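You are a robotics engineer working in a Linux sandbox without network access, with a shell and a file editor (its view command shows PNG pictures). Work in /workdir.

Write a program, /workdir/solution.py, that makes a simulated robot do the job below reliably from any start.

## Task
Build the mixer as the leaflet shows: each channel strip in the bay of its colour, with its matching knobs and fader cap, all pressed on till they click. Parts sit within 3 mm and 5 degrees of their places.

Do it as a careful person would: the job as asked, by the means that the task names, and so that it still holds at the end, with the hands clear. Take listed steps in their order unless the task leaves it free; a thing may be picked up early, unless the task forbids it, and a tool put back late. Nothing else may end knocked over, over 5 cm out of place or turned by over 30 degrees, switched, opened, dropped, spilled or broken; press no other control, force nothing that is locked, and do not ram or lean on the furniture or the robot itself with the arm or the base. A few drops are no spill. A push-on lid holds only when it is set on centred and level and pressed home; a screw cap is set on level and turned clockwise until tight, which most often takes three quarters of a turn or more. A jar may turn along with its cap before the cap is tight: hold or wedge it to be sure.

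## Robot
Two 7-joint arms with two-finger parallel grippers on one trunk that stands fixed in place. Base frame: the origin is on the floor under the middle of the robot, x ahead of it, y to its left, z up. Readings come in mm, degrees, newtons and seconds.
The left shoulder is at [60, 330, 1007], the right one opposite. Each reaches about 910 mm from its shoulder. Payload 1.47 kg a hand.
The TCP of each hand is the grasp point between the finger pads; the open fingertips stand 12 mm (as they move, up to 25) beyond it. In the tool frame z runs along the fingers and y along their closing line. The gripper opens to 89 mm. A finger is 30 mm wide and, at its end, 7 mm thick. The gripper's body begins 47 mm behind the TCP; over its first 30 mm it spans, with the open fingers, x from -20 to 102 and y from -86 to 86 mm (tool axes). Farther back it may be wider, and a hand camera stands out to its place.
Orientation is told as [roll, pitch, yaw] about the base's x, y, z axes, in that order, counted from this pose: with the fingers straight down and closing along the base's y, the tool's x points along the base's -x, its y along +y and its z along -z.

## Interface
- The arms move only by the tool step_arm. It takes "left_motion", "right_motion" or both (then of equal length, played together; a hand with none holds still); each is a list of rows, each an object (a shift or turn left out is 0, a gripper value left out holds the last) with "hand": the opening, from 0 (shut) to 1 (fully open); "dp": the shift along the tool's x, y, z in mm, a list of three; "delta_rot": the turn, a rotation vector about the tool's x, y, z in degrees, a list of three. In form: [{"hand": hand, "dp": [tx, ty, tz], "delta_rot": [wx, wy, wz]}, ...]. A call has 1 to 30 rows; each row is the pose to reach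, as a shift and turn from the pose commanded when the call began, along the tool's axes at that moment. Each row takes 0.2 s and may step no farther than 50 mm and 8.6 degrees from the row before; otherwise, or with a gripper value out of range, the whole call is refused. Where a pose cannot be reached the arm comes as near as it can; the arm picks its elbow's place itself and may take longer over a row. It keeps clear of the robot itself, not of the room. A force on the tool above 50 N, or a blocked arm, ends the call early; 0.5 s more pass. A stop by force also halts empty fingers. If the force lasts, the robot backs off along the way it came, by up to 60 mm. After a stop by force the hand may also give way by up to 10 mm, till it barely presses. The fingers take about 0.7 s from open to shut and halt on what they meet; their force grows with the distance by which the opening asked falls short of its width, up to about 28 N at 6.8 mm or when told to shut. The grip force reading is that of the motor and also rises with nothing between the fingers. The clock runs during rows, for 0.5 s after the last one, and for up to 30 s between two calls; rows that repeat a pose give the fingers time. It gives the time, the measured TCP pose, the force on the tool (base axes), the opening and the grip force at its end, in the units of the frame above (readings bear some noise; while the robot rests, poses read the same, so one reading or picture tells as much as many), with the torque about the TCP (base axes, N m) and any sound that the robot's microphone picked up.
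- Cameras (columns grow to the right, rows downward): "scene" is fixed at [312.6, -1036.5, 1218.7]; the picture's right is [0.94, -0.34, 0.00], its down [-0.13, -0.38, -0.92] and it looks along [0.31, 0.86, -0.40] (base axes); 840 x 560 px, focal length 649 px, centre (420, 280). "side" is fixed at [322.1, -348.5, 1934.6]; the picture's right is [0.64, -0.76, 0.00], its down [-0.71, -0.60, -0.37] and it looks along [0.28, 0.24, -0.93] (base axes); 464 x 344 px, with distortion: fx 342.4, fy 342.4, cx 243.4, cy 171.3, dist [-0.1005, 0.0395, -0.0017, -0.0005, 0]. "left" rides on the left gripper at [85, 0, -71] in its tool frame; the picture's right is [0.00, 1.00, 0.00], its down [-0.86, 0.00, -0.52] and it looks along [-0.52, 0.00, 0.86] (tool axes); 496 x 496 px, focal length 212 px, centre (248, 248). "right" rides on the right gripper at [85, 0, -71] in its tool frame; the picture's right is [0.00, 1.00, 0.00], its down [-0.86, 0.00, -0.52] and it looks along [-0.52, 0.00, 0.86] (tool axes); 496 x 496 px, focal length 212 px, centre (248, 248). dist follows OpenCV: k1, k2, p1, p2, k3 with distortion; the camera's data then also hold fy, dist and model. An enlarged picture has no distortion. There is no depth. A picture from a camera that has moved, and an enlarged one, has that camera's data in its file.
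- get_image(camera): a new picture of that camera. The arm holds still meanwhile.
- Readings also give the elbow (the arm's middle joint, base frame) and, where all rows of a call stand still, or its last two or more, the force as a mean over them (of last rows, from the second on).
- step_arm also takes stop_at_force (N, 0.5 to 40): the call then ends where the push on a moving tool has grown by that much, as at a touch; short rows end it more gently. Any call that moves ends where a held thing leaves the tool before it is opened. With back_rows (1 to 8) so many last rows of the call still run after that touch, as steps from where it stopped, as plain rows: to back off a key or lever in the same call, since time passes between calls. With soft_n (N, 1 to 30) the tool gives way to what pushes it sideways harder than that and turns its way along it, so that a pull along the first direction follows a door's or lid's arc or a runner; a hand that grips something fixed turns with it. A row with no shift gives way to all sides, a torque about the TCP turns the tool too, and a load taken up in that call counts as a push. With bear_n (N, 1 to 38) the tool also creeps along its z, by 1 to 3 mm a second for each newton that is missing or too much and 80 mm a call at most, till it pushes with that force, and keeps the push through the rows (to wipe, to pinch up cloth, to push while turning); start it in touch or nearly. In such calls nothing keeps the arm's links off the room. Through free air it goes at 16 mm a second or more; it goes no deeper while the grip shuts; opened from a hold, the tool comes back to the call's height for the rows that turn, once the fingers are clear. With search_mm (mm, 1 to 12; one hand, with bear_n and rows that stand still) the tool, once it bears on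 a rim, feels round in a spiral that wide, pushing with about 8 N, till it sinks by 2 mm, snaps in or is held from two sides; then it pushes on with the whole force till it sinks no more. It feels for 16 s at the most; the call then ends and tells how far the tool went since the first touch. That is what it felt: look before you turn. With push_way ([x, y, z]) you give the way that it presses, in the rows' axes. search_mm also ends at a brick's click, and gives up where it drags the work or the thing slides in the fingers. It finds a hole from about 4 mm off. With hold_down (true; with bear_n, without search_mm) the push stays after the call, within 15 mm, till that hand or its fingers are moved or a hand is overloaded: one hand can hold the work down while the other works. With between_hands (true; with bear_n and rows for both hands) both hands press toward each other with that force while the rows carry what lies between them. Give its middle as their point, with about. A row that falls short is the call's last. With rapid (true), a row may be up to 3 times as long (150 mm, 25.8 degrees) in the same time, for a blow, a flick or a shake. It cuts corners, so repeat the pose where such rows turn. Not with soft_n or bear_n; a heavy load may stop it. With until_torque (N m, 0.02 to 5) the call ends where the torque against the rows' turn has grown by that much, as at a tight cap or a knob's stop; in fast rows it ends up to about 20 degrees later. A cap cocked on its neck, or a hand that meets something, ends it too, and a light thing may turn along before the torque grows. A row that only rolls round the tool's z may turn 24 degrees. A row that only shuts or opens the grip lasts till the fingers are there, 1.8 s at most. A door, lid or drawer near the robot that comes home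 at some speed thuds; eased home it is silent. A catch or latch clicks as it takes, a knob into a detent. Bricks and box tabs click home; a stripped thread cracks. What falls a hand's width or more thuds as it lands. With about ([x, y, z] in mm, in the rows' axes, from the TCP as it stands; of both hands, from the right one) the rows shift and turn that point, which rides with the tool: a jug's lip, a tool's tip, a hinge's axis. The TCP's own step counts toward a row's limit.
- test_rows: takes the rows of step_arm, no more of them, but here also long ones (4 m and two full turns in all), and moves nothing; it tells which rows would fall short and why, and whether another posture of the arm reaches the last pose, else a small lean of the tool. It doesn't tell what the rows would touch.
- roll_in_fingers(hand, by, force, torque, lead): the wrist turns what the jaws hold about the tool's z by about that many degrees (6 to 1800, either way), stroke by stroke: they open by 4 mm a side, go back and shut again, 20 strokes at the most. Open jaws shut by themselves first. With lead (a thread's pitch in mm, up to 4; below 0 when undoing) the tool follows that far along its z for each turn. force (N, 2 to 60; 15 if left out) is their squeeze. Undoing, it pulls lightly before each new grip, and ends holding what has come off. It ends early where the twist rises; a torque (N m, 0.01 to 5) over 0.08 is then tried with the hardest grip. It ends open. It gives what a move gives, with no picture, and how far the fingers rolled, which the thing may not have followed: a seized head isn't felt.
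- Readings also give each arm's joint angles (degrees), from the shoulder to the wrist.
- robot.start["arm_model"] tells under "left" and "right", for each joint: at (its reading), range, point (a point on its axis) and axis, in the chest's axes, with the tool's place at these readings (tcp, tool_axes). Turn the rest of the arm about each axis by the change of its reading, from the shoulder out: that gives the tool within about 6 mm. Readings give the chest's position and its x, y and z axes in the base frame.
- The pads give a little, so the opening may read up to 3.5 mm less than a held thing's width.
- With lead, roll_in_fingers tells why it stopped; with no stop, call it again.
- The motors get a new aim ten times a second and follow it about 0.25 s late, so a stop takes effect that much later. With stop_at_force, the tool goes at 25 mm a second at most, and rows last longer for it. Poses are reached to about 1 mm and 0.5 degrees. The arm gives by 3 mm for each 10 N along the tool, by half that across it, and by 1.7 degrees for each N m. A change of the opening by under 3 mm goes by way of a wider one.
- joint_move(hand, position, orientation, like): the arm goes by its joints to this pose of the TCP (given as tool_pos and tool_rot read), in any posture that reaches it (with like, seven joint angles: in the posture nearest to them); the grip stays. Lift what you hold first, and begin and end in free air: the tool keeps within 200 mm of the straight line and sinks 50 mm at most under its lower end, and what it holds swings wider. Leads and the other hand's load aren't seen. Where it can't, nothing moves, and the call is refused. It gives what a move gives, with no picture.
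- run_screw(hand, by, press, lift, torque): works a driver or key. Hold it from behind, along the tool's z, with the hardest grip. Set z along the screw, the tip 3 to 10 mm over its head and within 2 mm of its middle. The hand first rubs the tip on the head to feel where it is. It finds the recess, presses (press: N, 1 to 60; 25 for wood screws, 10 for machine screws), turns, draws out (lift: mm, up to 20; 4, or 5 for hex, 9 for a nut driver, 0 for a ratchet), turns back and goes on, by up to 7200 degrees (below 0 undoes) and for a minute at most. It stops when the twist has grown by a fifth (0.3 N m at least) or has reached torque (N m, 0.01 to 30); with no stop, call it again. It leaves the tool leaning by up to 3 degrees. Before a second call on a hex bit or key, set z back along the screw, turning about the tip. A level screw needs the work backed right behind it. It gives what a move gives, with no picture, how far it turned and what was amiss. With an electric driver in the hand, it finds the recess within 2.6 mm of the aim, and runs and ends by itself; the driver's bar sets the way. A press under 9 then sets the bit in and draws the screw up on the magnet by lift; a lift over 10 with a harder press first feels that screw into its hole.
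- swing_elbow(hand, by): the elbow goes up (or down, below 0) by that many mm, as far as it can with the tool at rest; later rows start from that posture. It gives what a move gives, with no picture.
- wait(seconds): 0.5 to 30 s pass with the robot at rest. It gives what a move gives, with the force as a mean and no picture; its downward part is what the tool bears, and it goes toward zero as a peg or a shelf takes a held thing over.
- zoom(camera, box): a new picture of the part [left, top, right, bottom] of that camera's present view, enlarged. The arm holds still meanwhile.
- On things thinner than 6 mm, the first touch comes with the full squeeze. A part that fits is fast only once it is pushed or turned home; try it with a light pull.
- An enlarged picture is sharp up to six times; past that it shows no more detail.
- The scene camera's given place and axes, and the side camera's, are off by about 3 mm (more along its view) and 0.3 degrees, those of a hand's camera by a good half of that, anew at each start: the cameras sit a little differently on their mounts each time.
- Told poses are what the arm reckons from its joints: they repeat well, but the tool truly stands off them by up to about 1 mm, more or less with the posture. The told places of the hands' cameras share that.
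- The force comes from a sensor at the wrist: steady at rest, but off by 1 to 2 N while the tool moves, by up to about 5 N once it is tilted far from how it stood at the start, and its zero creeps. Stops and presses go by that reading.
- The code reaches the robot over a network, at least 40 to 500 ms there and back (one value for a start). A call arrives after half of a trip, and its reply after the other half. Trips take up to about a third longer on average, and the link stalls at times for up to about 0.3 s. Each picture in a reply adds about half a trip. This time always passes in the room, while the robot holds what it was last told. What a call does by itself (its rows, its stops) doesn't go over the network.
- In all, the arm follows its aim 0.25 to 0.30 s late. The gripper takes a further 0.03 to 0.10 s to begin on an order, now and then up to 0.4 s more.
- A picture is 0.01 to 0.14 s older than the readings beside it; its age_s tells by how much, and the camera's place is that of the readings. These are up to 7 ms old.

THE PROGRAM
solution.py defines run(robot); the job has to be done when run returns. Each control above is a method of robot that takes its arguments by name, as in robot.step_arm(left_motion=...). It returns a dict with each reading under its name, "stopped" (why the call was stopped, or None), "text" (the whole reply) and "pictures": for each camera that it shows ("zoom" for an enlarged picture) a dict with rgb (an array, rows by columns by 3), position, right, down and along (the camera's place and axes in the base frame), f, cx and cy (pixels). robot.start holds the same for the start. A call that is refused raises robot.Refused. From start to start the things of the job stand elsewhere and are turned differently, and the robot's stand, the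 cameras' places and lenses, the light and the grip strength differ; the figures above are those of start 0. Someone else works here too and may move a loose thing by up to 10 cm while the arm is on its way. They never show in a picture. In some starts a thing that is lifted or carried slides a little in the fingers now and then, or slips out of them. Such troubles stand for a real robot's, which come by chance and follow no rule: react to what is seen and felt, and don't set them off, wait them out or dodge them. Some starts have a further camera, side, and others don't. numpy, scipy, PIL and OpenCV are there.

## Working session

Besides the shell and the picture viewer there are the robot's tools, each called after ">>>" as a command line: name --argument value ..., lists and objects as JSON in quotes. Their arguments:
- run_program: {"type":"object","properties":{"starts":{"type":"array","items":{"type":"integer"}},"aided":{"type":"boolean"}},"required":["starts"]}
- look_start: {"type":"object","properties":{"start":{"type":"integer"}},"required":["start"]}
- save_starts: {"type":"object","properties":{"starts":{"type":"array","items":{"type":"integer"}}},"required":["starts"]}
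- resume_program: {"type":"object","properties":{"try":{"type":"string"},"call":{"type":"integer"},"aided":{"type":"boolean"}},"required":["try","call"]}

Start 0 reads:
t: 0.0
left_tool_pos: [362.6, 287.8, 1093.6]
left_tool_rot: [0.0, 0.0, 0.1]
left_wrist_force: [0.0, 0.0, 0.0]
left_wrist_torque: [0.0, 0.0, 0.0]
left_gripper_width: 88.8
left_grip_force: 0.0
left_joint angles: [70.7, -48.6, -37.8, 124.2, -27.6, 96.8, -139.9]
left_elbow: [27.1, 521.9, 1232.0]
right_tool_pos: [462.8, -11.7, 1024.3]
right_tool_rot: [0.0, 0.0, 0.0]
right_wrist_force: [0.0, 0.0, 0.0]
right_wrist_torque: [0.0, 0.0, 0.0]
right_gripper_width: 88.8
right_grip_force: 0.0
right_joint angles: [25.5, 7.0, 13.7, 99.3, -1.7, 74.0, -140.4]
right_elbow: [133.0, -281.9, 1292.2]
chest position: [0.0, -0.1, 1006.8]
chest axes: [[1.0, 0.0, 0.0], [0.0, 1.0, 0.0], [0.0, 0.0, 1.0]]
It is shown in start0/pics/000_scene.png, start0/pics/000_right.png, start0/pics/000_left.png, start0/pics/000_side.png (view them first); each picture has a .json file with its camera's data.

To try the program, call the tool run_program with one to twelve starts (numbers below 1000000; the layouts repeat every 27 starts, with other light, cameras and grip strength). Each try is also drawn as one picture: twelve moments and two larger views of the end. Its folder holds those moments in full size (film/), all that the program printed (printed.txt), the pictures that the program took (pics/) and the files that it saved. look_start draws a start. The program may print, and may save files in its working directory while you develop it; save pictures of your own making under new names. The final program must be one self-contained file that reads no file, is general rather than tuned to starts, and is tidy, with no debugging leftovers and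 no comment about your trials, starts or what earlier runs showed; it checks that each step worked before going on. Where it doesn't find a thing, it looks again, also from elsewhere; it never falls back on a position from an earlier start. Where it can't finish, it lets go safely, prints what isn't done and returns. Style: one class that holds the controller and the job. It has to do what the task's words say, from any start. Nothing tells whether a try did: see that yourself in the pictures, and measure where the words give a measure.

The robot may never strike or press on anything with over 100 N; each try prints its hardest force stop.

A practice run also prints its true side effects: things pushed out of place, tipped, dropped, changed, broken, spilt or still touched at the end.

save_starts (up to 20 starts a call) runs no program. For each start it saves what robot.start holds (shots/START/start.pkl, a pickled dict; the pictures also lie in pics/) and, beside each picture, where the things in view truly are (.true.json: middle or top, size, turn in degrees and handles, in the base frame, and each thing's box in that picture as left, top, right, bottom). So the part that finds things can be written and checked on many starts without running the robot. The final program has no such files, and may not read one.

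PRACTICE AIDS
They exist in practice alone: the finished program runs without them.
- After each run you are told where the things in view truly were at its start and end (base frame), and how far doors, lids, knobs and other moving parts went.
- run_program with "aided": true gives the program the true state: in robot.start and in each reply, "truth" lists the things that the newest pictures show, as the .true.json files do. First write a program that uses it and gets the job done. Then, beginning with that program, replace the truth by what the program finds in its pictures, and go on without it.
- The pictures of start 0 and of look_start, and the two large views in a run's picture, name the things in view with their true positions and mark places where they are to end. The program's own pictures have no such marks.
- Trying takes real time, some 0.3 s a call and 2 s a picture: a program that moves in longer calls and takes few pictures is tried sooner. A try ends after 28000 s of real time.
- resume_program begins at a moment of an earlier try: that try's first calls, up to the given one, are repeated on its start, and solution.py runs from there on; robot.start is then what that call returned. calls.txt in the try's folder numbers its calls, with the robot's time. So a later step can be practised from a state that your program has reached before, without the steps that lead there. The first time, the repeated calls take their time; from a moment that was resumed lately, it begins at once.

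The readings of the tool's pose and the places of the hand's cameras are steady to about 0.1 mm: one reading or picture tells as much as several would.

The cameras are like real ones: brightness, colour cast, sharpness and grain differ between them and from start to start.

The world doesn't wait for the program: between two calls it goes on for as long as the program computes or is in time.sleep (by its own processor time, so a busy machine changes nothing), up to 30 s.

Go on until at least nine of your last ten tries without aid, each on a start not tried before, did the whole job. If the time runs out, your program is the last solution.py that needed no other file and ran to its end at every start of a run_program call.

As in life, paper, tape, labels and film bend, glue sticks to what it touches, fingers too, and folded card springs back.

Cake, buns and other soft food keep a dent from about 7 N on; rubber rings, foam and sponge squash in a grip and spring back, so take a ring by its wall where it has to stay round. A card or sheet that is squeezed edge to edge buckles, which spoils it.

```bash
cd /workdir; ls -laR . | head -50; for f in start0/pics/*.json; do echo $f; cat $f; echo; done; nproc; free -g; python3 -c "import cv2, scipy, numpy; print(cv2.__version__, scipy.__version__, numpy.__version__)"
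```

```text
.:
total 16
drwxr-xr-x  4 agent agent 4096 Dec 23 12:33 .
drwxr-xr-x 22 root  root  4096 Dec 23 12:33 ..
drwxr-xr-x  2 agent agent 4096 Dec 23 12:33 pics
drwxr-xr-x  3 agent agent 4096 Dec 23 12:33 start0

./pics:
total 8
drwxr-xr-x 2 agent agent 4096 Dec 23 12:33 .
drwxr-xr-x 4 agent agent 4096 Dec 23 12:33 ..

./start0:
total 12
drwxr-xr-x 3 agent agent 4096 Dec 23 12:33 .
drwxr-xr-x 4 agent agent 4096 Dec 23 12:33 ..
drwxr-xr-x 2 agent agent 4096 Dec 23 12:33 pics

./start0/pics:
total 1928
drwxr-xr-x 2 agent agent   4096 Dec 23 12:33 .
drwxr-xr-x 3 agent agent   4096 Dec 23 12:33 ..
-rw-r--r-- 1 agent agent    194 Jan  1  1970 000_left.json
-rw-r--r-- 1 agent agent 412150 Jan  1  1970 000_left.png
-rw-r--r-- 1 agent agent    193 Jan  1  1970 000_right.json
-rw-r--r-- 1 agent agent 377278 Jan  1  1970 000_right.png
-rw-r--r-- 1 agent agent    195 Jan  1  1970 000_scene.json
-rw-r--r-- 1 agent agent 873081 Jan  1  1970 000_scene.png
-rw-r--r-- 1 agent agent    276 Jan  1  1970 000_side.json
-rw-r--r-- 1 agent agent 277345 Jan  1  1970 000_side.png
start0/pics/000_left.json
{"position": [277.3, 287.0, 1164.0], "right": [-0.0022, 1.0, -0.0021], "down": [0.8555, 0.003, 0.5179], "along": [0.5179, -0.0006, -0.8555], "f": 212.0, "cx": 248.0, "cy": 248.0, "age_s": 0.092}
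start0/pics/000_right.json
{"position": [378.2, -13.1, 1096.0], "right": [-0.0012, 1.0, -0.0022], "down": [0.8557, 0.002, 0.5175], "along": [0.5175, -0.0012, -0.8557], "f": 212.0, "cx": 248.0, "cy": 248.0, "age_s": 0.12}
start0/pics/000_scene.json
{"position": [312.6, -1036.5, 1218.7], "right": [0.9415, -0.337, 0.0], "down": [-0.1345, -0.3757, -0.9169], "along": [0.309, 0.8633, -0.399], "f": 648.8, "cx": 420.0, "cy": 280.0, "age_s": 0.113}
start0/pics/000_side.json
{"position": [322.1, -348.5, 1934.6], "right": [0.6442, -0.7649, 0.0], "down": [-0.7117, -0.5994, -0.3664], "along": [0.2803, 0.236, -0.9305], "f": 342.4, "cx": 243.4, "cy": 171.3, "fy": 342.4, "dist": [-0.1005, 0.0395, -0.0017, -0.0005, 0], "model": "radial", "age_s": 0.104}
2
               total        used        free      shared  buff/cache   available
Mem:               3           0           3           0           0           3
Swap:              0           0           0
4.12.0 1.16.1 2.3.5
```

View /workdir/start0/pics/000_scene.png

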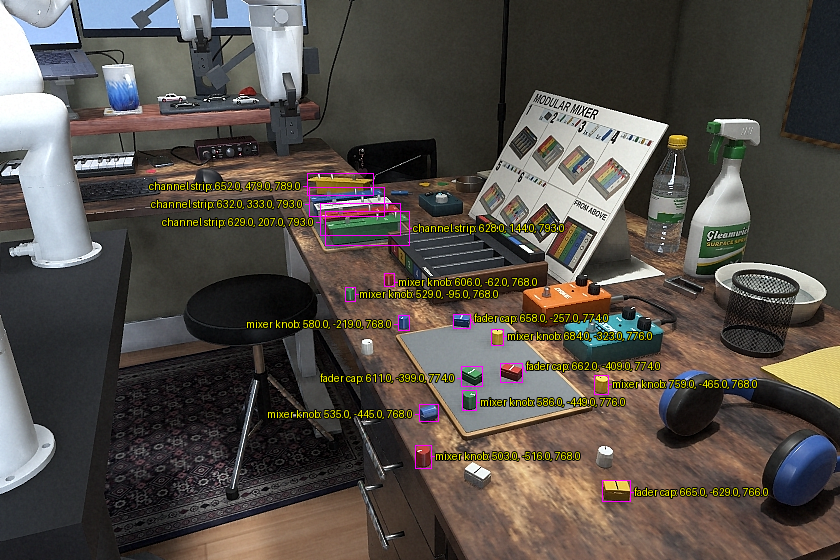

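View /workdir/start0/pics/000_right.png

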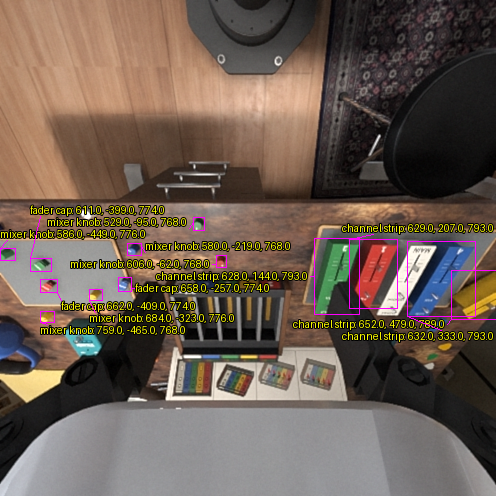

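View /workdir/start0/pics/000_left.png

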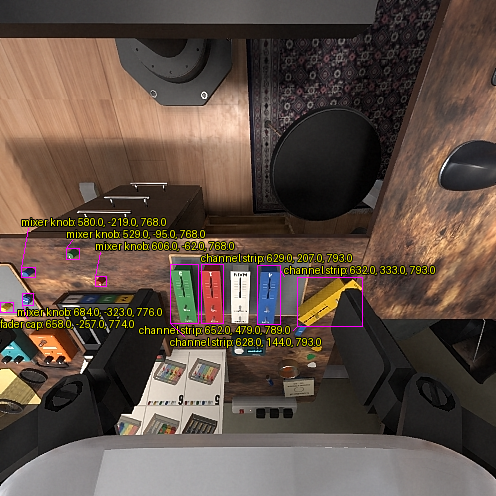

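View /workdir/start0/pics/000_side.png

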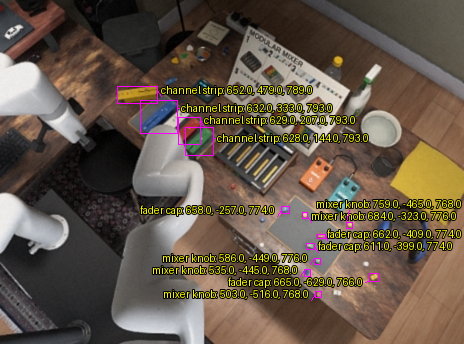

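>>> save_starts --starts '[0,1,2,3,4,5,6,7,8,9,10,11,12,13,14,15,16,17,18,19]'

```text
shots/0: start.pkl, pics/000_scene.true.json, pics/000_right.true.json, pics/000_left.true.json, pics/000_side.true.json
shots/1: start.pkl, pics/000_scene.true.json, pics/000_right.true.json, pics/000_left.true.json, pics/000_side.true.json
shots/2: start.pkl, pics/000_scene.true.json, pics/000_right.true.json, pics/000_left.true.json, pics/000_side.true.json
shots/3: start.pkl, pics/000_scene.true.json, pics/000_right.true.json, pics/000_left.true.json, pics/000_side.true.json
shots/4: start.pkl, pics/000_scene.true.json, pics/000_right.true.json, pics/000_left.true.json, pics/000_side.true.json
shots/5: start.pkl, pics/000_scene.true.json, pics/000_right.true.json, pics/000_left.true.json, pics/000_side.true.json
shots/6: start.pkl, pics/000_scene.true.json, pics/000_right.true.json, pics/000_left.true.json, pics/000_side.true.json
shots/7: start.pkl, pics/000_scene.true.json, pics/000_right.true.json, pics/000_left.true.json, pics/000_side.true.json
shots/8: start.pkl, pics/000_scene.true.json, pics/000_right.true.json, pics/000_left.true.json, pics/000_side.true.json
shots/9: start.pkl, pics/000_scene.true.json, pics/000_right.true.json, pics/000_left.true.json, pics/000_side.true.json
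shots/10: start.pkl, pics/000_scene.true.json, pics/000_right.true.json, pics/000_left.true.json, pics/000_side.true.json
shots/11: start.pkl, pics/000_scene.true.json, pics/000_right.true.json, pics/000_left.true.json, pics/000_side.true.json
shots/12: start.pkl, pics/000_scene.true.json, pics/000_right.true.json, pics/000_left.true.json, pics/000_side.true.json
shots/13: start.pkl, pics/000_scene.true.json, pics/000_right.true.json, pics/000_left.true.json, pics/000_side.true.json
shots/14: start.pkl, pics/000_scene.true.json, pics/000_right.true.json, pics/000_left.true.json, pics/000_side.true.json
shots/15: start.pkl, pics/000_scene.true.json, pics/000_right.true.json, pics/000_left.true.json, pics/000_side.true.json
shots/16: start.pkl, pics/000_scene.true.json, pics/000_right.true.json, pics/000_left.true.json, pics/000_side.true.json
shots/17: start.pkl, pics/000_scene.true.json, pics/000_right.true.json, pics/000_left.true.json, pics/000_side.true.json
shots/18: start.pkl, pics/000_scene.true.json, pics/000_right.true.json, pics/000_left.true.json, pics/000_side.true.json
shots/19: start.pkl, pics/000_scene.true.json, pics/000_right.true.json, pics/000_left.true.json, pics/000_side.true.json
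```

>>> look_start --start 1

```text
t: 0.0
left_tool_pos: [473.1, 376.8, 1074.8]
left_tool_rot: [0.0, 0.0, -0.1]
left_wrist_force: [0.0, 0.0, 0.0]
left_wrist_torque: [0.0, 0.0, 0.0]
left_gripper_width: 88.8
left_grip_force: 0.0
left_joint angles: [-110.1, -62.8, 57.5, 107.1, 52.3, 108.8, 128.2]
left_elbow: [186.9, 112.9, 1166.0]
right_tool_pos: [406.3, -530.9, 1049.6]
right_tool_rot: [-0.1, 0.0, 0.0]
right_wrist_force: [0.0, 0.0, 0.0]
right_wrist_torque: [0.0, 0.0, 0.0]
right_gripper_width: 88.8
right_grip_force: 0.0
right_joint angles: [-44.7, -15.8, 12.8, 119.3, 3.5, 76.1, 146.8]
right_elbow: [46.0, -299.9, 1303.0]
chest position: [0.0, -0.0, 1007.1]
chest axes: [[1.0, 0.0, 0.0], [0.0, 1.0, 0.0], [0.0, 0.0, 1.0]]
pictures: runs/002_start1/pics/000_scene.png, runs/002_start1/pics/000_right.png, runs/002_start1/pics/000_left.png, runs/002_start1/pics/000_side.png
```

```bash
cd /workdir; ls shots/0 shots/0/pics; cat shots/0/pics/000_scene.true.json; echo; python3 -c "
import pickle
d=pickle.load(open('shots/0/start.pkl','rb'))
for k,v in d.items():
    if k!='pictures': print(k, v)
for k,v in d['pictures'].items(): print(k, {a:(b if a!='rgb' else b.shape) for a,b in v.items()})
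"
```

```text
shots/0:
pics
start.pkl

shots/0/pics:
000_left.json
000_left.png
000_left.true.json
000_right.json
000_right.png
000_right.true.json
000_scene.json
000_scene.png
000_scene.true.json
000_side.json
000_side.png
000_side.true.json
{"time_s": 0.0, "things": [{"name": "channel strip", "centre": [629.0, 207.0, 793.0], "size": [41.0, 160.0, 50.0], "yaw": -91.0, "tilt": 0, "foot_top_z": [768.0, 818.0], "box": [320, 203, 400, 235]}, {"name": "mixer knob", "centre": [503.0, -516.0, 768.0], "size": [16.0, 16.0, 17.0], "yaw": 104.0, "tilt": 0, "foot_top_z": [760.0, 777.0], "box": [415, 445, 431, 468]}, {"name": "mixer knob", "centre": [606.0, -62.0, 768.0], "size": [16.0, 16.0, 17.0], "yaw": -47.0, "tilt": 0, "foot_top_z": [760.0, 777.0], "box": [384, 273, 394, 286]}, {"name": "fader cap", "centre": [662.0, -409.0, 774.0], "size": [14.0, 24.0, 13.0], "yaw": 37.0, "tilt": 0, "foot_top_z": [768.0, 781.0], "box": [500, 363, 522, 382]}, {"name": "channel strip", "centre": [652.0, 479.0, 789.0], "size": [41.0, 160.0, 50.0], "yaw": 47.0, "tilt": 5, "foot_top_z": [758.0, 820.0], "box": [307, 173, 373, 195]}, {"name": "mixer knob", "centre": [684.0, -323.0, 776.0], "size": [16.0, 16.0, 17.0], "yaw": -26.0, "tilt": 0, "foot_top_z": [768.0, 785.0], "box": [491, 329, 503, 345]}, {"name": "mixer knob", "centre": [759.0, -465.0, 768.0], "size": [16.0, 16.0, 17.0], "yaw": 16.0, "tilt": 0, "foot_top_z": [760.0, 777.0], "box": [594, 375, 608, 394]}, {"name": "fader cap", "centre": [665.0, -629.0, 766.0], "size": [14.0, 24.0, 13.0], "yaw": -114.0, "tilt": 0, "foot_top_z": [760.0, 773.0], "box": [602, 480, 630, 501]}, {"name": "channel strip", "centre": [628.0, 144.0, 793.0], "size": [41.0, 160.0, 50.0], "yaw": -91.0, "tilt": 0, "foot_top_z": [768.0, 818.0], "box": [325, 211, 409, 245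]}, {"name": "mixer knob", "centre": [586.0, -449.0, 776.0], "size": [16.0, 16.0, 17.0], "yaw": -137.0, "tilt": 0, "foot_top_z": [768.0, 785.0], "box": [462, 390, 476, 410]}, {"name": "mixer knob", "centre": [529.0, -95.0, 768.0], "size": [16.0, 16.0, 17.0], "yaw": -107.0, "tilt": 0, "foot_top_z": [760.0, 777.0], "box": [345, 287, 355, 301]}, {"name": "fader cap", "centre": [611.0, -399.0, 774.0], "size": [14.0, 24.0, 13.0], "yaw": 25.0, "tilt": 0, "foot_top_z": [768.0, 781.0], "box": [461, 366, 482, 386]}, {"name": "channel strip", "centre": [632.0, 333.0, 793.0], "size": [41.0, 160.0, 50.0], "yaw": -91.0, "tilt": 0, "foot_top_z": [768.0, 818.0], "box": [309, 187, 384, 216]}, {"name": "mixer knob", "centre": [535.0, -445.0, 768.0], "size": [16.0, 16.0, 17.0], "yaw": -86.0, "tilt": 89, "foot_top_z": [757.0, 778.0], "box": [419, 404, 438, 421]}, {"name": "mixer knob", "centre": [580.0, -219.0, 768.0], "size": [16.0, 16.0, 17.0], "yaw": 140.0, "tilt": 0, "foot_top_z": [760.0, 777.0], "box": [398, 315, 409, 330]}, {"name": "fader cap", "centre": [658.0, -257.0, 774.0], "size": [14.0, 24.0, 13.0], "yaw": -122.0, "tilt": 0, "foot_top_z": [768.0, 781.0], "box": [453, 314, 470, 328]}]}
stopped None
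text t: 0.0
left_tool_pos: [362.6, 287.8, 1093.6]
left_tool_rot: [0.0, 0.0, 0.1]
left_wrist_force: [0.0, 0.0, 0.0]
left_wrist_torque: [0.0, 0.0, 0.0]
left_gripper_width: 88.8
left_grip_force: 0.0
left_joint angles: [70.7, -48.6, -37.8, 124.2, -27.6, 96.8, -139.9]
left_elbow: [27.1, 521.9, 1232.0]
right_tool_pos: [462.8, -11.7, 1024.3]
right_tool_rot: [0.0, 0.0, 0.0]
right_wrist_force: [0.0, 0.0, 0.0]
right_wrist_torque: [0.0, 0.0, 0.0]
right_gripper_width: 88.8
right_grip_force: 0.0
right_joint angles: [25.5, 7.0, 13.7, 99.3, -1.7, 74.0, -140.4]
right_elbow: [133.0, -281.9, 1292.2]
chest position: [0.0, -0.1, 1006.8]
chest axes: [[1.0, 0.0, 0.0], [0.0, 1.0, 0.0], [0.0, 0.0, 1.0]]
t 0.0
left_tool_pos [362.6, 287.8, 1093.6]
left_tool_rot [0.0, 0.0, 0.1]
left_wrist_force [0.0, 0.0, 0.0]
left_wrist_torque [0.0, 0.0, 0.0]
left_gripper_width 88.8
left_grip_force 0.0
left_joint angles [70.7, -48.6, -37.8, 124.2, -27.6, 96.8, -139.9]
left_elbow [27.1, 521.9, 1232.0]
right_tool_pos [462.8, -11.7, 1024.3]
right_tool_rot [0.0, 0.0, 0.0]
right_wrist_force [0.0, 0.0, 0.0]
right_wrist_torque [0.0, 0.0, 0.0]
right_gripper_width 88.8
right_grip_force 0.0
right_joint angles [25.5, 7.0, 13.7, 99.3, -1.7, 74.0, -140.4]
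right_elbow [133.0, -281.9, 1292.2]
chest position [0.0, -0.1, 1006.8]
chest axes [[1.0, 0.0, 0.0], [0.0, 1.0, 0.0], [0.0, 0.0, 1.0]]
arm_model {'left': {'at': [70.69, -48.65, -37.85, 124.22, -27.63, 96.78, -139.95], 'range': [[-175.0, 175.0], [-116.0, 118.0], [-175.0, 175.0], [-3.0, 181.0], [-175.0, 175.0], [-95.0, 178.0], [-175.0, 175.0]], 'point': [[60.0, 330.0, 0.0], [60.0, 330.0, 0.0], [-12.7, 537.6, 193.6], [26.7, 522.4, 224.7], [304.2, 336.7, 333.5], [304.2, 336.7, 333.5], [362.5, 287.9, 236.5]], 'axis': [[0.0, 0.0, -1.0], [0.9438, 0.3306, 0.0], [0.2482, -0.7085, -0.6607], [0.6112, 0.6436, -0.4606], [-0.761, 0.6378, -0.1186], [0.6423, 0.7664, -0.0002], [-0.0003, 0.0005, 1.0]], 'slides': [False, False, False, False, False, False, False], 'tcp': [362.6, 287.8, 86.7], 'tool_axes': [[-1.0, -0.0015, -0.0003], [-0.0015, 1.0, -0.0005], [0.0003, -0.0005, -1.0]]}, 'right': {'at': [25.47, 7.01, 13.75, 99.27, -1.74, 73.96, -140.43], 'range': [[-175.0, 175.0], [-116.0, 118.0], [-175.0, 175.0], [-3.0, 181.0], [-175.0, 175.0], [-95.0, 178.0], [-175.0, 175.0]], 'point': [[60.0, -330.0, 0.0], [60.0, -330.0, 0.0], [92.3, -314.6, 290.8], [132.6, -281.6, 284.6], [404.2, -59.9, 264.2], [404.2, -59.9, 264.2], [462.7, -11.5, 167.2]], 'axis': [[0.0, 0.0, 1.0], [-0.4301, 0.9028, 0.0], [0.1101, 0.0525, 0.9925], [-0.6307, 0.7755, 0.029], [0.7404, 0.6126, -0.2768], [-0.6375, 0.7704, -0.0002], [-0.0002, -0.0005, -1.0]], 'slides': [False, False, False, False, False, False, False], 'tcp': [462.7, -11.6, 17.4], 'tool_axes': [[-1.0, -0.0006, 0.0002], [-0.0006, 1.0, -0.0005], [-0.0002, -0.0005, -1.0]]}}
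scene {'position': array([  312.6, -1036.5,  1218.7]), 'right': array([ 0.9415, -0.337 ,  0.    ]), 'down': array([-0.1345, -0.3757, -0.9169]), 'along': array([ 0.309 ,  0.8633, -0.399 ]), 'f': 648.8, 'cx': 420.0, 'cy': 280.0, 'age_s': 0.113, 'rgb': (560, 840, 3)}
right {'position': array([ 378.2,  -13.1, 1096. ]), 'right': array([-0.0012,  1.    , -0.0022]), 'down': array([0.8557, 0.002 , 0.5175]), 'along': array([ 0.5175, -0.0012, -0.8557]), 'f': 212.0, 'cx': 248.0, 'cy': 248.0, 'age_s': 0.12, 'rgb': (496, 496, 3)}
left {'position': array([ 277.3,  287. , 1164. ]), 'right': array([-0.0022,  1.    , -0.0021]), 'down': array([0.8555, 0.003 , 0.5179]), 'along': array([ 5.179e-01, -6.000e-04, -8.555e-01]), 'f': 212.0, 'cx': 248.0, 'cy': 248.0, 'age_s': 0.092, 'rgb': (496, 496, 3)}
side {'position': array([ 322.1, -348.5, 1934.6]), 'right': array([ 0.6442, -0.7649,  0.    ]), 'down': array([-0.7117, -0.5994, -0.3664]), 'along': array([ 0.2803,  0.236 , -0.9305]), 'f': 342.4, 'cx': 243.4, 'cy': 171.3, 'fy': 342.4, 'dist': array([-0.1005,  0.0395, -0.0017, -0.0005,  0.    ]), 'model': 'radial', 'age_s': 0.104, 'rgb': (344, 464, 3)}
```

>>> save_starts --starts '[20,21,22,23,24,25,26]'

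```text
shots/20: start.pkl, pics/000_scene.true.json, pics/000_right.true.json, pics/000_left.true.json, pics/000_side.true.json
shots/21: start.pkl, pics/000_scene.true.json, pics/000_right.true.json, pics/000_left.true.json, pics/000_side.true.json
shots/22: start.pkl, pics/000_scene.true.json, pics/000_right.true.json, pics/000_left.true.json, pics/000_side.true.json
shots/23: start.pkl, pics/000_scene.true.json, pics/000_right.true.json, pics/000_left.true.json, pics/000_side.true.json
shots/24: start.pkl, pics/000_scene.true.json, pics/000_right.true.json, pics/000_left.true.json, pics/000_side.true.json
shots/25: start.pkl, pics/000_scene.true.json, pics/000_right.true.json, pics/000_left.true.json, pics/000_side.true.json
shots/26: start.pkl, pics/000_scene.true.json, pics/000_right.true.json, pics/000_left.true.json, pics/000_side.true.json
```

View /workdir/runs/002_start1/pics/000_scene.png

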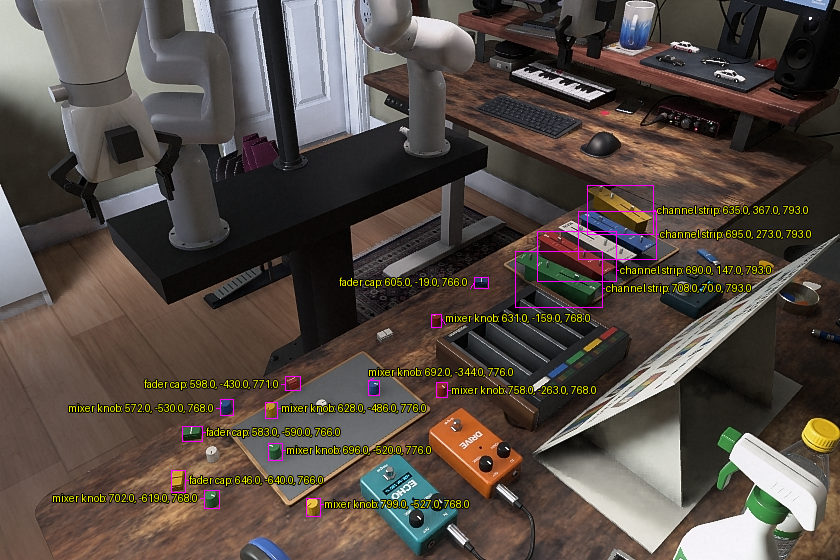

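```bash
cd /workdir; mkdir -p my; cat > my/sheet.py <<'E'
import pickle, numpy as np, cv2, json, glob
for k in range(0,27,6):
    ims=[]
    for s in range(k,k+6):
        if s<27:
            d=pickle.load(open(f'shots/{s}/start.pkl','rb'))
            im=d['pictures']['scene']['rgb'].copy()
            cv2.putText(im,str(s),(10,40),0,1.3,(255,255,0),3)
        else: im=np.zeros((560,840,3),np.uint8)
        im=cv2.resize(im,(840,560))
        ims.append(im)
    sh=np.vstack([np.hstack(ims[i:i+2]) for i in (0,2,4)])
    cv2.imwrite(f'my/scene_{k}.png',sh[...,::-1])
for s in range(27):
    d=pickle.load(open(f'shots/{s}/start.pkl','rb'))
    T={}
    for f in glob.glob(f'shots/{s}/pics/*.true.json'):
        for t in json.load(open(f))['things']:
            T[(t['name'],tuple(t['centre']))]=t
    print(s, list(d['pictures']), d['pictures']['scene']['position'], d['pictures']['scene']['rgb'].shape, d['left_tool_pos'], d['right_tool_pos'], d['chest position'])
    for n in sorted(set(k[0] for k in T)):
        print('   ',n, ' '.join(f"({t['centre'][0]:.0f},{t['centre'][1]:.0f},{t['centre'][2]:.0f} y{t['yaw']:.0f}"+(f" T{t['tilt']}" if t['tilt'] else '')+")" for k,t in T.items() if k[0]==n))
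E
python3 my/sheet.py
```

```text
0 ['scene', 'right', 'left', 'side'] [  312.6 -1036.5  1218.7] (560, 840, 3) [362.6, 287.8, 1093.6] [462.8, -11.7, 1024.3] [0.0, -0.1, 1006.8]
    channel strip (629,207,793 y-91) (652,479,789 y47 T5) (628,144,793 y-91) (632,333,793 y-91)
    fader cap (662,-409,774 y37) (665,-629,766 y-114) (611,-399,774 y25) (658,-257,774 y-122)
    mixer knob (503,-516,768 y104) (606,-62,768 y-47) (684,-323,776 y-26) (759,-465,768 y16) (586,-449,776 y-137) (529,-95,768 y-107) (535,-445,768 y-86 T89) (580,-219,768 y140)
1 ['scene', 'right', 'left', 'side'] [1247.9 -740.5 1491. ] (560, 840, 3) [473.1, 376.8, 1074.8] [406.3, -530.9, 1049.6] [0.0, -0.0, 1007.1]
    channel strip (690,147,793 y-92) (635,367,793 y77) (708,70,793 y97) (695,273,793 y-92)
    fader cap (598,-430,771 y80 T25) (646,-640,766 y-121) (583,-590,766 y147) (605,-19,766 y130)
    mixer knob (758,-263,768 y-92) (631,-159,768 y111) (799,-527,768 y-174) (628,-486,776 y-147) (702,-619,768 y-61) (696,-520,776 y119) (572,-530,768 y145) (692,-344,776 y-57)
2 ['scene', 'right', 'left', 'side'] [ 208.4 -913.9 1314. ] (560, 840, 3) [469.5, 363.3, 1073.1] [448.4, -111.6, 1057.9] [-0.0, 0.0, 1007.0]
    channel strip (638,152,793 y-92) (645,371,793 y-109) (636,89,793 y-92) (681,276,793 y-95)
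    fader cap (735,-347,771 y39 T26) (514,-496,766 y-169) (602,-234,766 y159) (606,-19,766 y-156)
    mixer knob (768,-501,768 y148) (616,-575,768 y-170 T89) (572,-590,768 y-117) (726,-587,768 y72) (558,-476,776 y-163) (727,-281,768 y-54) (865,-518,768 y-173) (538,-166,768 y-145)
3 ['scene', 'right', 'left', 'side'] [ 219.6 -994.1 1209.2] (560, 840, 3) [448.8, 430.9, 1051.8] [387.0, -60.3, 1121.4] [-0.1, -0.1, 1007.1]
    channel strip (638,196,793 y-88) (689,462,790 y17 T5) (569,71,791 y25 T5) (634,322,793 y-88)
    fader cap (518,-531,766 y1) (653,-480,774 y-105) (697,-251,774 y153) (659,-325,774 y140)
    mixer knob (568,-150,768 y-109) (579,-437,776 y-82) (752,-323,768 y-90) (762,-202,768 y86) (618,-191,768 y128) (743,-406,768 y-115) (704,-302,776 y-84) (562,-48,768 y70)
4 ['scene', 'right', 'left', 'side'] [ 408.6 -932.3 1234.3] (560, 840, 3) [404.1, 449.1, 1108.1] [389.3, -40.9, 1080.7] [-0.3, -0.0, 1007.2]
    channel strip (563,55,785 y40) (660,564,785 y-90) (673,215,793 y101) (598,438,793 y77)
    fader cap (558,-419,774 y-162) (593,-72,766 y-26) (529,-199,766 y-50) (735,-378,772 y-59 T24)
    mixer knob (703,-148,768 y-75) (519,-251,768 y156) (734,-465,768 y-117) (640,-493,768 y-53) (642,-321,776 y-14) (615,-265,776 y-80) (578,-479,768 y-153) (606,-124,768 y124)
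5 ['scene', 'right', 'left', 'side'] [ 196.5 -786.3 1481.1] (560, 840, 3) [473.4, 452.8, 1023.3] [462.1, -28.3, 1029.9] [-0.2, -0.0, 1007.1]
    channel strip (642,212,793 y-90) (657,453,789 y88 T22) (748,137,792 y-104 T7) (642,338,793 y-90)
    fader cap (875,-475,766 y-59) (829,-473,766 y-153) (505,-372,766 y-1) (572,-46,766 y116)
    mixer knob (529,-290,768 y162) (608,-437,776 y161) (635,-517,768 y-56) (723,-528,768 y163) (596,-294,776 y73) (574,-564,768 y-122) (537,-465,768 y83 T90) (539,-136,768 y167)
6 ['scene', 'right', 'left', 'side'] [1347.9 -240.  1617.8] (560, 840, 3) [348.9, 303.9, 1111.2] [461.3, -35.1, 1102.3] [-0.0, 0.2, 1007.0]
    channel strip (639,239,793 y-83) (616,427,793 y-83) (676,175,793 y-72) (624,365,793 y-83)
    fader cap (713,-212,766 y89) (578,-267,774 y-175) (627,-243,771 y-6 T25) (589,-579,766 y44)
    mixer knob (572,-146,768 y85) (740,-262,776 y-71) (585,99,768 y14) (752,-444,768 y-77) (534,-418,768 y167) (571,-79,768 y163) (722,-542,768 y99) (551,-215,768 y86)
7 ['scene', 'right', 'left', 'side'] [  29.1 -732.8 1309.1] (560, 840, 3) [496.3, 377.4, 1047.9] [455.6, -80.4, 1028.3] [0.1, 0.0, 1007.2]
    channel strip (790,175,793 y-85) (630,461,790 y-126 T6) (627,12,785 y-162) (692,338,793 y-90)
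    fader cap (701,-476,774 y-75) (652,-216,766 y99) (590,-463,767 y-22 T90) (793,-294,766 y61)
    mixer knob (628,-164,768 y9) (644,-112,768 y-95) (760,-223,768 y-93) (591,-377,768 y-97 T90) (722,-206,768 y14) (590,-104,768 y-103) (579,-275,768 y168) (689,-539,768 y14)
8 ['scene', 'right', 'left', 'side'] [ 120.7 -890.6 1231. ] (560, 840, 3) [418.0, 332.6, 1052.2] [460.5, -45.7, 1111.2] [-0.1, 0.1, 1007.1]
    channel strip (689,202,793 y-93) (689,511,785 y69) (631,135,793 y94) (696,328,793 y-93)
    fader cap (768,-511,771 y-18 T23) (717,-263,774 y-39) (584,-359,766 y133) (608,-62,766 y72)
    mixer knob (584,-492,768 y108 T90) (679,-594,768 y-94) (607,-205,768 y19) (806,-486,768 y82) (649,-523,768 y133) (575,-401,768 y122) (687,-203,768 y37) (588,-237,768 y-125 T90)
9 ['scene', 'right', 'left', 'side'] [ 315.1 -929.2 1241.4] (560, 840, 3) [441.4, 454.4, 1053.7] [460.6, -42.1, 1116.5] [0.0, -0.1, 1007.0]
    channel strip (647,198,793 y-85) (632,386,793 y-85) (707,119,793 y99) (690,296,793 y-98)
    fader cap (515,-196,766 y-96) (755,-476,766 y-78) (655,-365,774 y-78) (582,-52,766 y-176)
    mixer knob (541,-136,768 y50) (621,-169,768 y16) (536,-354,768 y-80) (592,-458,776 y77) (573,-376,776 y-29) (675,-234,768 y0 T89) (643,-267,776 y-111) (595,-534,768 y177)
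10 ['scene', 'right', 'left', 'side'] [ 238.4 -992.7 1099.2] (560, 840, 3) [393.8, 360.8, 1042.9] [463.1, -0.2, 1022.4] [-0.2, 0.1, 1007.0]
    channel strip (629,230,793 y-92) (611,499,789 y-48 T5) (699,146,793 y-93) (633,356,793 y-92)
    fader cap (699,-579,766 y5) (696,-222,766 y63) (610,-530,766 y-110) (754,-485,766 y-83)
    mixer knob (532,-501,768 y11) (552,7,768 y-32) (595,27,768 y-165) (840,-484,768 y-14) (595,-181,768 y174) (678,-320,776 y-152) (671,-536,768 y-153) (704,-418,776 y-146)
11 ['scene', 'right', 'left', 'side'] [ 172.5 -962.9 1132. ] (560, 840, 3) [380.2, 263.5, 1097.2] [462.3, -23.6, 1092.8] [0.0, 0.0, 1007.0]
    channel strip (679,173,793 y82) (652,488,789 y11 T4) (638,-10,785 y-10) (677,340,793 y-90)
    fader cap (611,-548,766 y64) (756,-396,774 y148) (587,-402,766 y84) (771,-522,766 y-145)
    mixer knob (818,-200,768 y61) (574,-238,768 y129) (710,-529,768 y139) (690,-610,768 y96) (673,-521,768 y-6) (576,-153,768 y-31) (581,-283,768 y7) (644,-204,768 y65)
12 ['scene', 'right', 'left', 'side'] [ -93.  -816.4 1156. ] (560, 840, 3) [378.3, 266.9, 1116.6] [383.2, -80.5, 1055.5] [0.1, -0.0, 1007.0]
    channel strip (621,176,793 y-98) (696,384,793 y-85) (612,114,793 y-98) (638,301,793 y-98)
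    fader cap (583,-490,774 y32) (759,-508,766 y173) (574,24,766 y-131) (519,-516,766 y52)
    mixer knob (725,-577,768 y-66) (657,-354,776 y-72) (535,-268,768 y-107) (545,-554,768 y-62 T90) (641,-591,768 y-85) (596,-248,768 y154) (611,-634,768 y87) (713,-272,768 y37)
13 ['scene', 'right', 'left', 'side'] [  35.  -915.1 1232.5] (560, 840, 3) [381.3, 261.7, 1086.8] [451.5, -100.8, 1028.7] [-0.1, 0.1, 1007.0]
    channel strip (633,156,793 y-87) (635,418,790 y-132 T5) (594,-18,785 y-11) (627,282,793 y-87)
    fader cap (573,-258,766 y109) (609,-316,774 y32) (536,-196,766 y-74) (525,-594,766 y7)
    mixer knob (797,-541,768 y-1) (529,-448,768 y-32) (706,-384,776 y-11) (542,-640,768 y-28) (596,-513,776 y33) (557,-131,768 y130) (634,-263,768 y-164) (650,-566,768 y175 T90)
14 ['scene', 'right', 'left', 'side'] [  81.  -756.9 1480. ] (560, 840, 3) [442.6, 457.7, 1020.3] [461.5, -31.8, 1040.9] [0.0, 0.2, 1007.1]
    channel strip (617,201,793 y-91) (624,476,789 y1 T4) (616,138,793 y-91) (618,327,793 y-91)
    fader cap (602,-78,766 y-162) (552,-388,773 y-130 T32) (749,-324,766 y-168) (548,-6,766 y65)
    mixer knob (521,-282,768 y-5) (703,-583,768 y80) (536,-336,768 y22) (686,-226,768 y122) (741,-224,768 y68) (715,-371,776 y-77) (674,-317,776 y-110) (623,-474,776 y-66)
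15 ['scene', 'right', 'left', 'side'] [ 167.7 -964.9 1096.1] (560, 840, 3) [415.9, 335.0, 1031.7] [390.3, -33.1, 1085.0] [-0.0, -0.1, 1007.2]
    channel strip (632,235,793 y-94) (585,477,791 y-116 T9) (628,172,793 y-94) (640,361,793 y-94)
    fader cap (832,-458,766 y75) (569,-579,766 y8) (746,-464,766 y152) (703,-383,774 y36)
    mixer knob (728,-202,768 y65) (534,-73,768 y-161) (746,-256,768 y-74) (601,-500,776 y-49) (666,-481,776 y-146) (669,-578,768 y-28) (555,-237,768 y-51) (762,-322,768 y-91)
16 ['scene', 'right', 'left', 'side'] [ 138.8 -969.7 1277.7] (560, 840, 3) [438.9, 304.3, 1029.7] [519.7, -75.4, 1093.0] [0.1, -0.1, 1007.0]
    channel strip (622,140,793 y-86) (645,488,785 y-62) (626,78,793 y-86) (614,266,793 y-86)
    fader cap (527,-451,766 y60) (571,-372,774 y129) (683,-446,774 y60) (601,-235,766 y65)
    mixer knob (568,-80,768 y-103) (586,-150,768 y15) (564,-532,776 y-174) (726,-528,776 y61) (744,-434,768 y-27) (523,-385,768 y-17) (616,-652,768 y115) (522,-349,768 y58)
17 ['scene', 'right', 'left', 'side'] [  48.2 -839.3 1322.3] (560, 840, 3) [395.0, 241.1, 1092.3] [387.4, -57.1, 1120.7] [-0.0, -0.1, 1006.9]
    channel strip (693,112,793 y96) (580,390,793 y-74) (565,-21,785 y-6) (618,317,793 y-89)
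    fader cap (742,-405,766 y171) (599,-590,766 y-144) (681,-472,774 y8) (693,-594,766 y7)
    mixer knob (597,-235,768 y-48) (608,-130,768 y138) (527,-318,768 y151) (551,-593,768 y120) (670,-566,768 y176 T89) (916,-496,768 y79) (692,-247,768 y109) (696,-324,776 y-160)
18 ['scene', 'right', 'left', 'side'] [ 100.5 -904.  1261.8] (560, 840, 3) [364.2, 286.0, 1107.3] [462.6, -1.3, 1023.5] [0.1, 0.0, 1007.0]
    channel strip (730,224,793 y-77) (716,516,785 y-133) (638,9,785 y-176) (665,365,793 y-89)
    fader cap (576,-484,766 y36) (754,-607,766 y3) (725,-216,766 y86) (618,-314,774 y19)
    mixer knob (621,-212,768 y70) (585,-540,768 y148) (753,-266,776 y103) (804,-325,768 y24) (582,-30,768 y-92) (642,-384,776 y8) (668,-168,768 y-25) (676,-531,768 y179)
19 ['scene', 'right', 'left', 'side'] [ 343.4 -969.6 1216.5] (560, 840, 3) [421.8, 423.2, 1037.2] [389.2, -43.8, 1065.3] [0.1, -0.0, 1006.8]
    channel strip (661,191,793 y-91) (705,462,779 y-86 T84) (660,128,793 y-91) (664,317,793 y-91)
    fader cap (615,-37,766 y167) (599,-338,767 y177 T90) (661,-557,766 y-157) (565,-360,766 y-152)
    mixer knob (611,-157,768 y-89) (598,-385,768 y92 T89) (899,-494,768 y82) (856,-493,768 y-111) (756,-199,768 y-48) (665,-343,776 y134) (769,-533,768 y-168) (650,-75,768 y180)
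20 ['scene', 'right', 'left', 'side'] [ 320.9 -882.9 1464.3] (560, 840, 3) [362.7, 339.0, 1100.9] [516.5, -53.4, 1041.5] [-0.1, 0.2, 1007.0]
    channel strip (649,198,793 y-90) (695,353,793 y-59) (649,124,793 y-100) (642,506,785 y64)
    fader cap (720,-211,766 y-127) (628,-273,774 y149) (529,-62,766 y150) (545,-132,766 y-33)
    mixer knob (537,-389,768 y76) (847,-483,768 y81) (525,-310,768 y-109) (498,-218,768 y25) (594,-98,768 y145) (689,-379,776 y43) (534,-442,768 y160) (688,-577,768 y-44)
21 ['scene', 'right', 'left', 'side'] [  25.1 -685.  1241.2] (560, 840, 3) [412.4, 490.7, 1053.2] [462.6, -14.8, 1065.9] [0.0, 0.0, 1007.0]
    channel strip (690,566,785 y107) (692,451,793 y-90) (692,199,793 y-90) (737,328,793 y52)
    fader cap (658,-479,766 y118) (587,-109,766 y-66) (641,-298,774 y82) (588,-449,766 y-69)
    mixer knob (582,-279,768 y66) (739,-321,776 y-64) (650,-215,776 y28) (579,-364,768 y35) (584,-324,768 y-90) (809,-147,768 y-95) (759,-155,768 y96) (922,-409,768 y169)
22 ['scene', 'right', 'left', 'side'] [ -29.5 -771.6 1357.3] (560, 840, 3) [396.5, 385.1, 1092.2] [462.8, 1.3, 1096.4] [-0.0, 0.0, 1007.1]
    channel strip (612,203,793 y-89) (638,461,790 y-48 T6) (525,43,789 y-177 T4) (610,329,793 y-89)
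    fader cap (601,-244,772 y-29 T27) (508,-359,766 y110) (648,-575,766 y-56) (592,19,766 y-82)
    mixer knob (543,-211,768 y-20) (637,-335,776 y-79) (713,-399,776 y154) (678,-499,776 y140) (603,-37,768 y169) (614,-100,768 y23) (603,-150,768 y105) (530,-415,768 y-51)
23 ['scene', 'right', 'left', 'side'] [  23.3 -829.  1318.8] (560, 840, 3) [390.3, 364.6, 1093.3] [390.7, -28.2, 1072.1] [0.0, 0.0, 1007.0]
    channel strip (673,212,793 y-88) (710,485,785 y64) (614,3,785 y-166) (584,395,793 y10)
    fader cap (622,-436,774 y1) (786,-446,771 y98 T25) (637,-114,766 y-64) (693,-351,774 y-76)
    mixer knob (791,-287,768 y8) (564,-331,768 y65) (586,-196,768 y81) (730,-292,776 y54) (747,-212,768 y-49) (797,-501,768 y-94 T90) (693,-540,768 y-12) (683,-603,768 y-101)
24 ['scene', 'right', 'left', 'side'] [  -5.7 -812.5 1115.1] (560, 840, 3) [368.1, 280.9, 1121.4] [503.1, -61.9, 1023.5] [0.1, -0.0, 1007.2]
    channel strip (650,213,793 y-91) (597,425,793 y-113) (595,125,793 y90) (652,339,793 y-91)
    fader cap (530,-540,766 y128) (547,-54,766 y119) (674,-223,766 y-178) (601,-133,766 y-79)
    mixer knob (655,-307,776 y-145) (531,-319,768 y78) (575,-176,768 y166) (538,-364,768 y-94 T90) (587,-216,768 y-174) (596,-42,768 y4) (522,-252,768 y-134) (680,-464,776 y-83)
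25 ['scene', 'right', 'left', 'side'] [ -21.5 -754.3 1293.7] (560, 840, 3) [436.4, 469.0, 1054.5] [462.6, 23.2, 1044.3] [-0.1, 0.2, 1007.0]
    channel strip (619,252,793 y-88) (633,511,790 y-164 T4) (621,190,793 y-88) (615,378,793 y-88)
    fader cap (697,-227,766 y79) (550,-278,772 y116 T26) (577,-66,766 y38) (594,105,766 y-179)
    mixer knob (603,-267,776 y-157) (617,-213,768 y-166) (549,-536,768 y139) (750,-325,768 y-44) (574,-152,768 y-51) (653,-298,776 y-153) (682,-553,768 y117) (642,-425,776 y-76)
26 ['scene', 'right', 'left', 'side'] [1225.1 -375.8 1723.9] (560, 840, 3) [446.1, 475.5, 1047.5] [499.6, -29.7, 1082.7] [0.3, -0.0, 1007.2]
    channel strip (620,207,793 y-96) (706,432,792 y-52 T8) (613,144,793 y-96) (634,332,793 y-96)
    fader cap (552,-42,766 y149) (585,-233,771 y175 T26) (666,-592,766 y-96) (541,-160,766 y19)
    mixer knob (611,-66,768 y23) (619,-257,776 y-21) (547,-449,768 y-79 T90) (537,-357,768 y-177) (731,-227,768 y-3 T89) (772,-323,768 y-165) (629,-381,776 y101) (711,-523,768 y-21)
```

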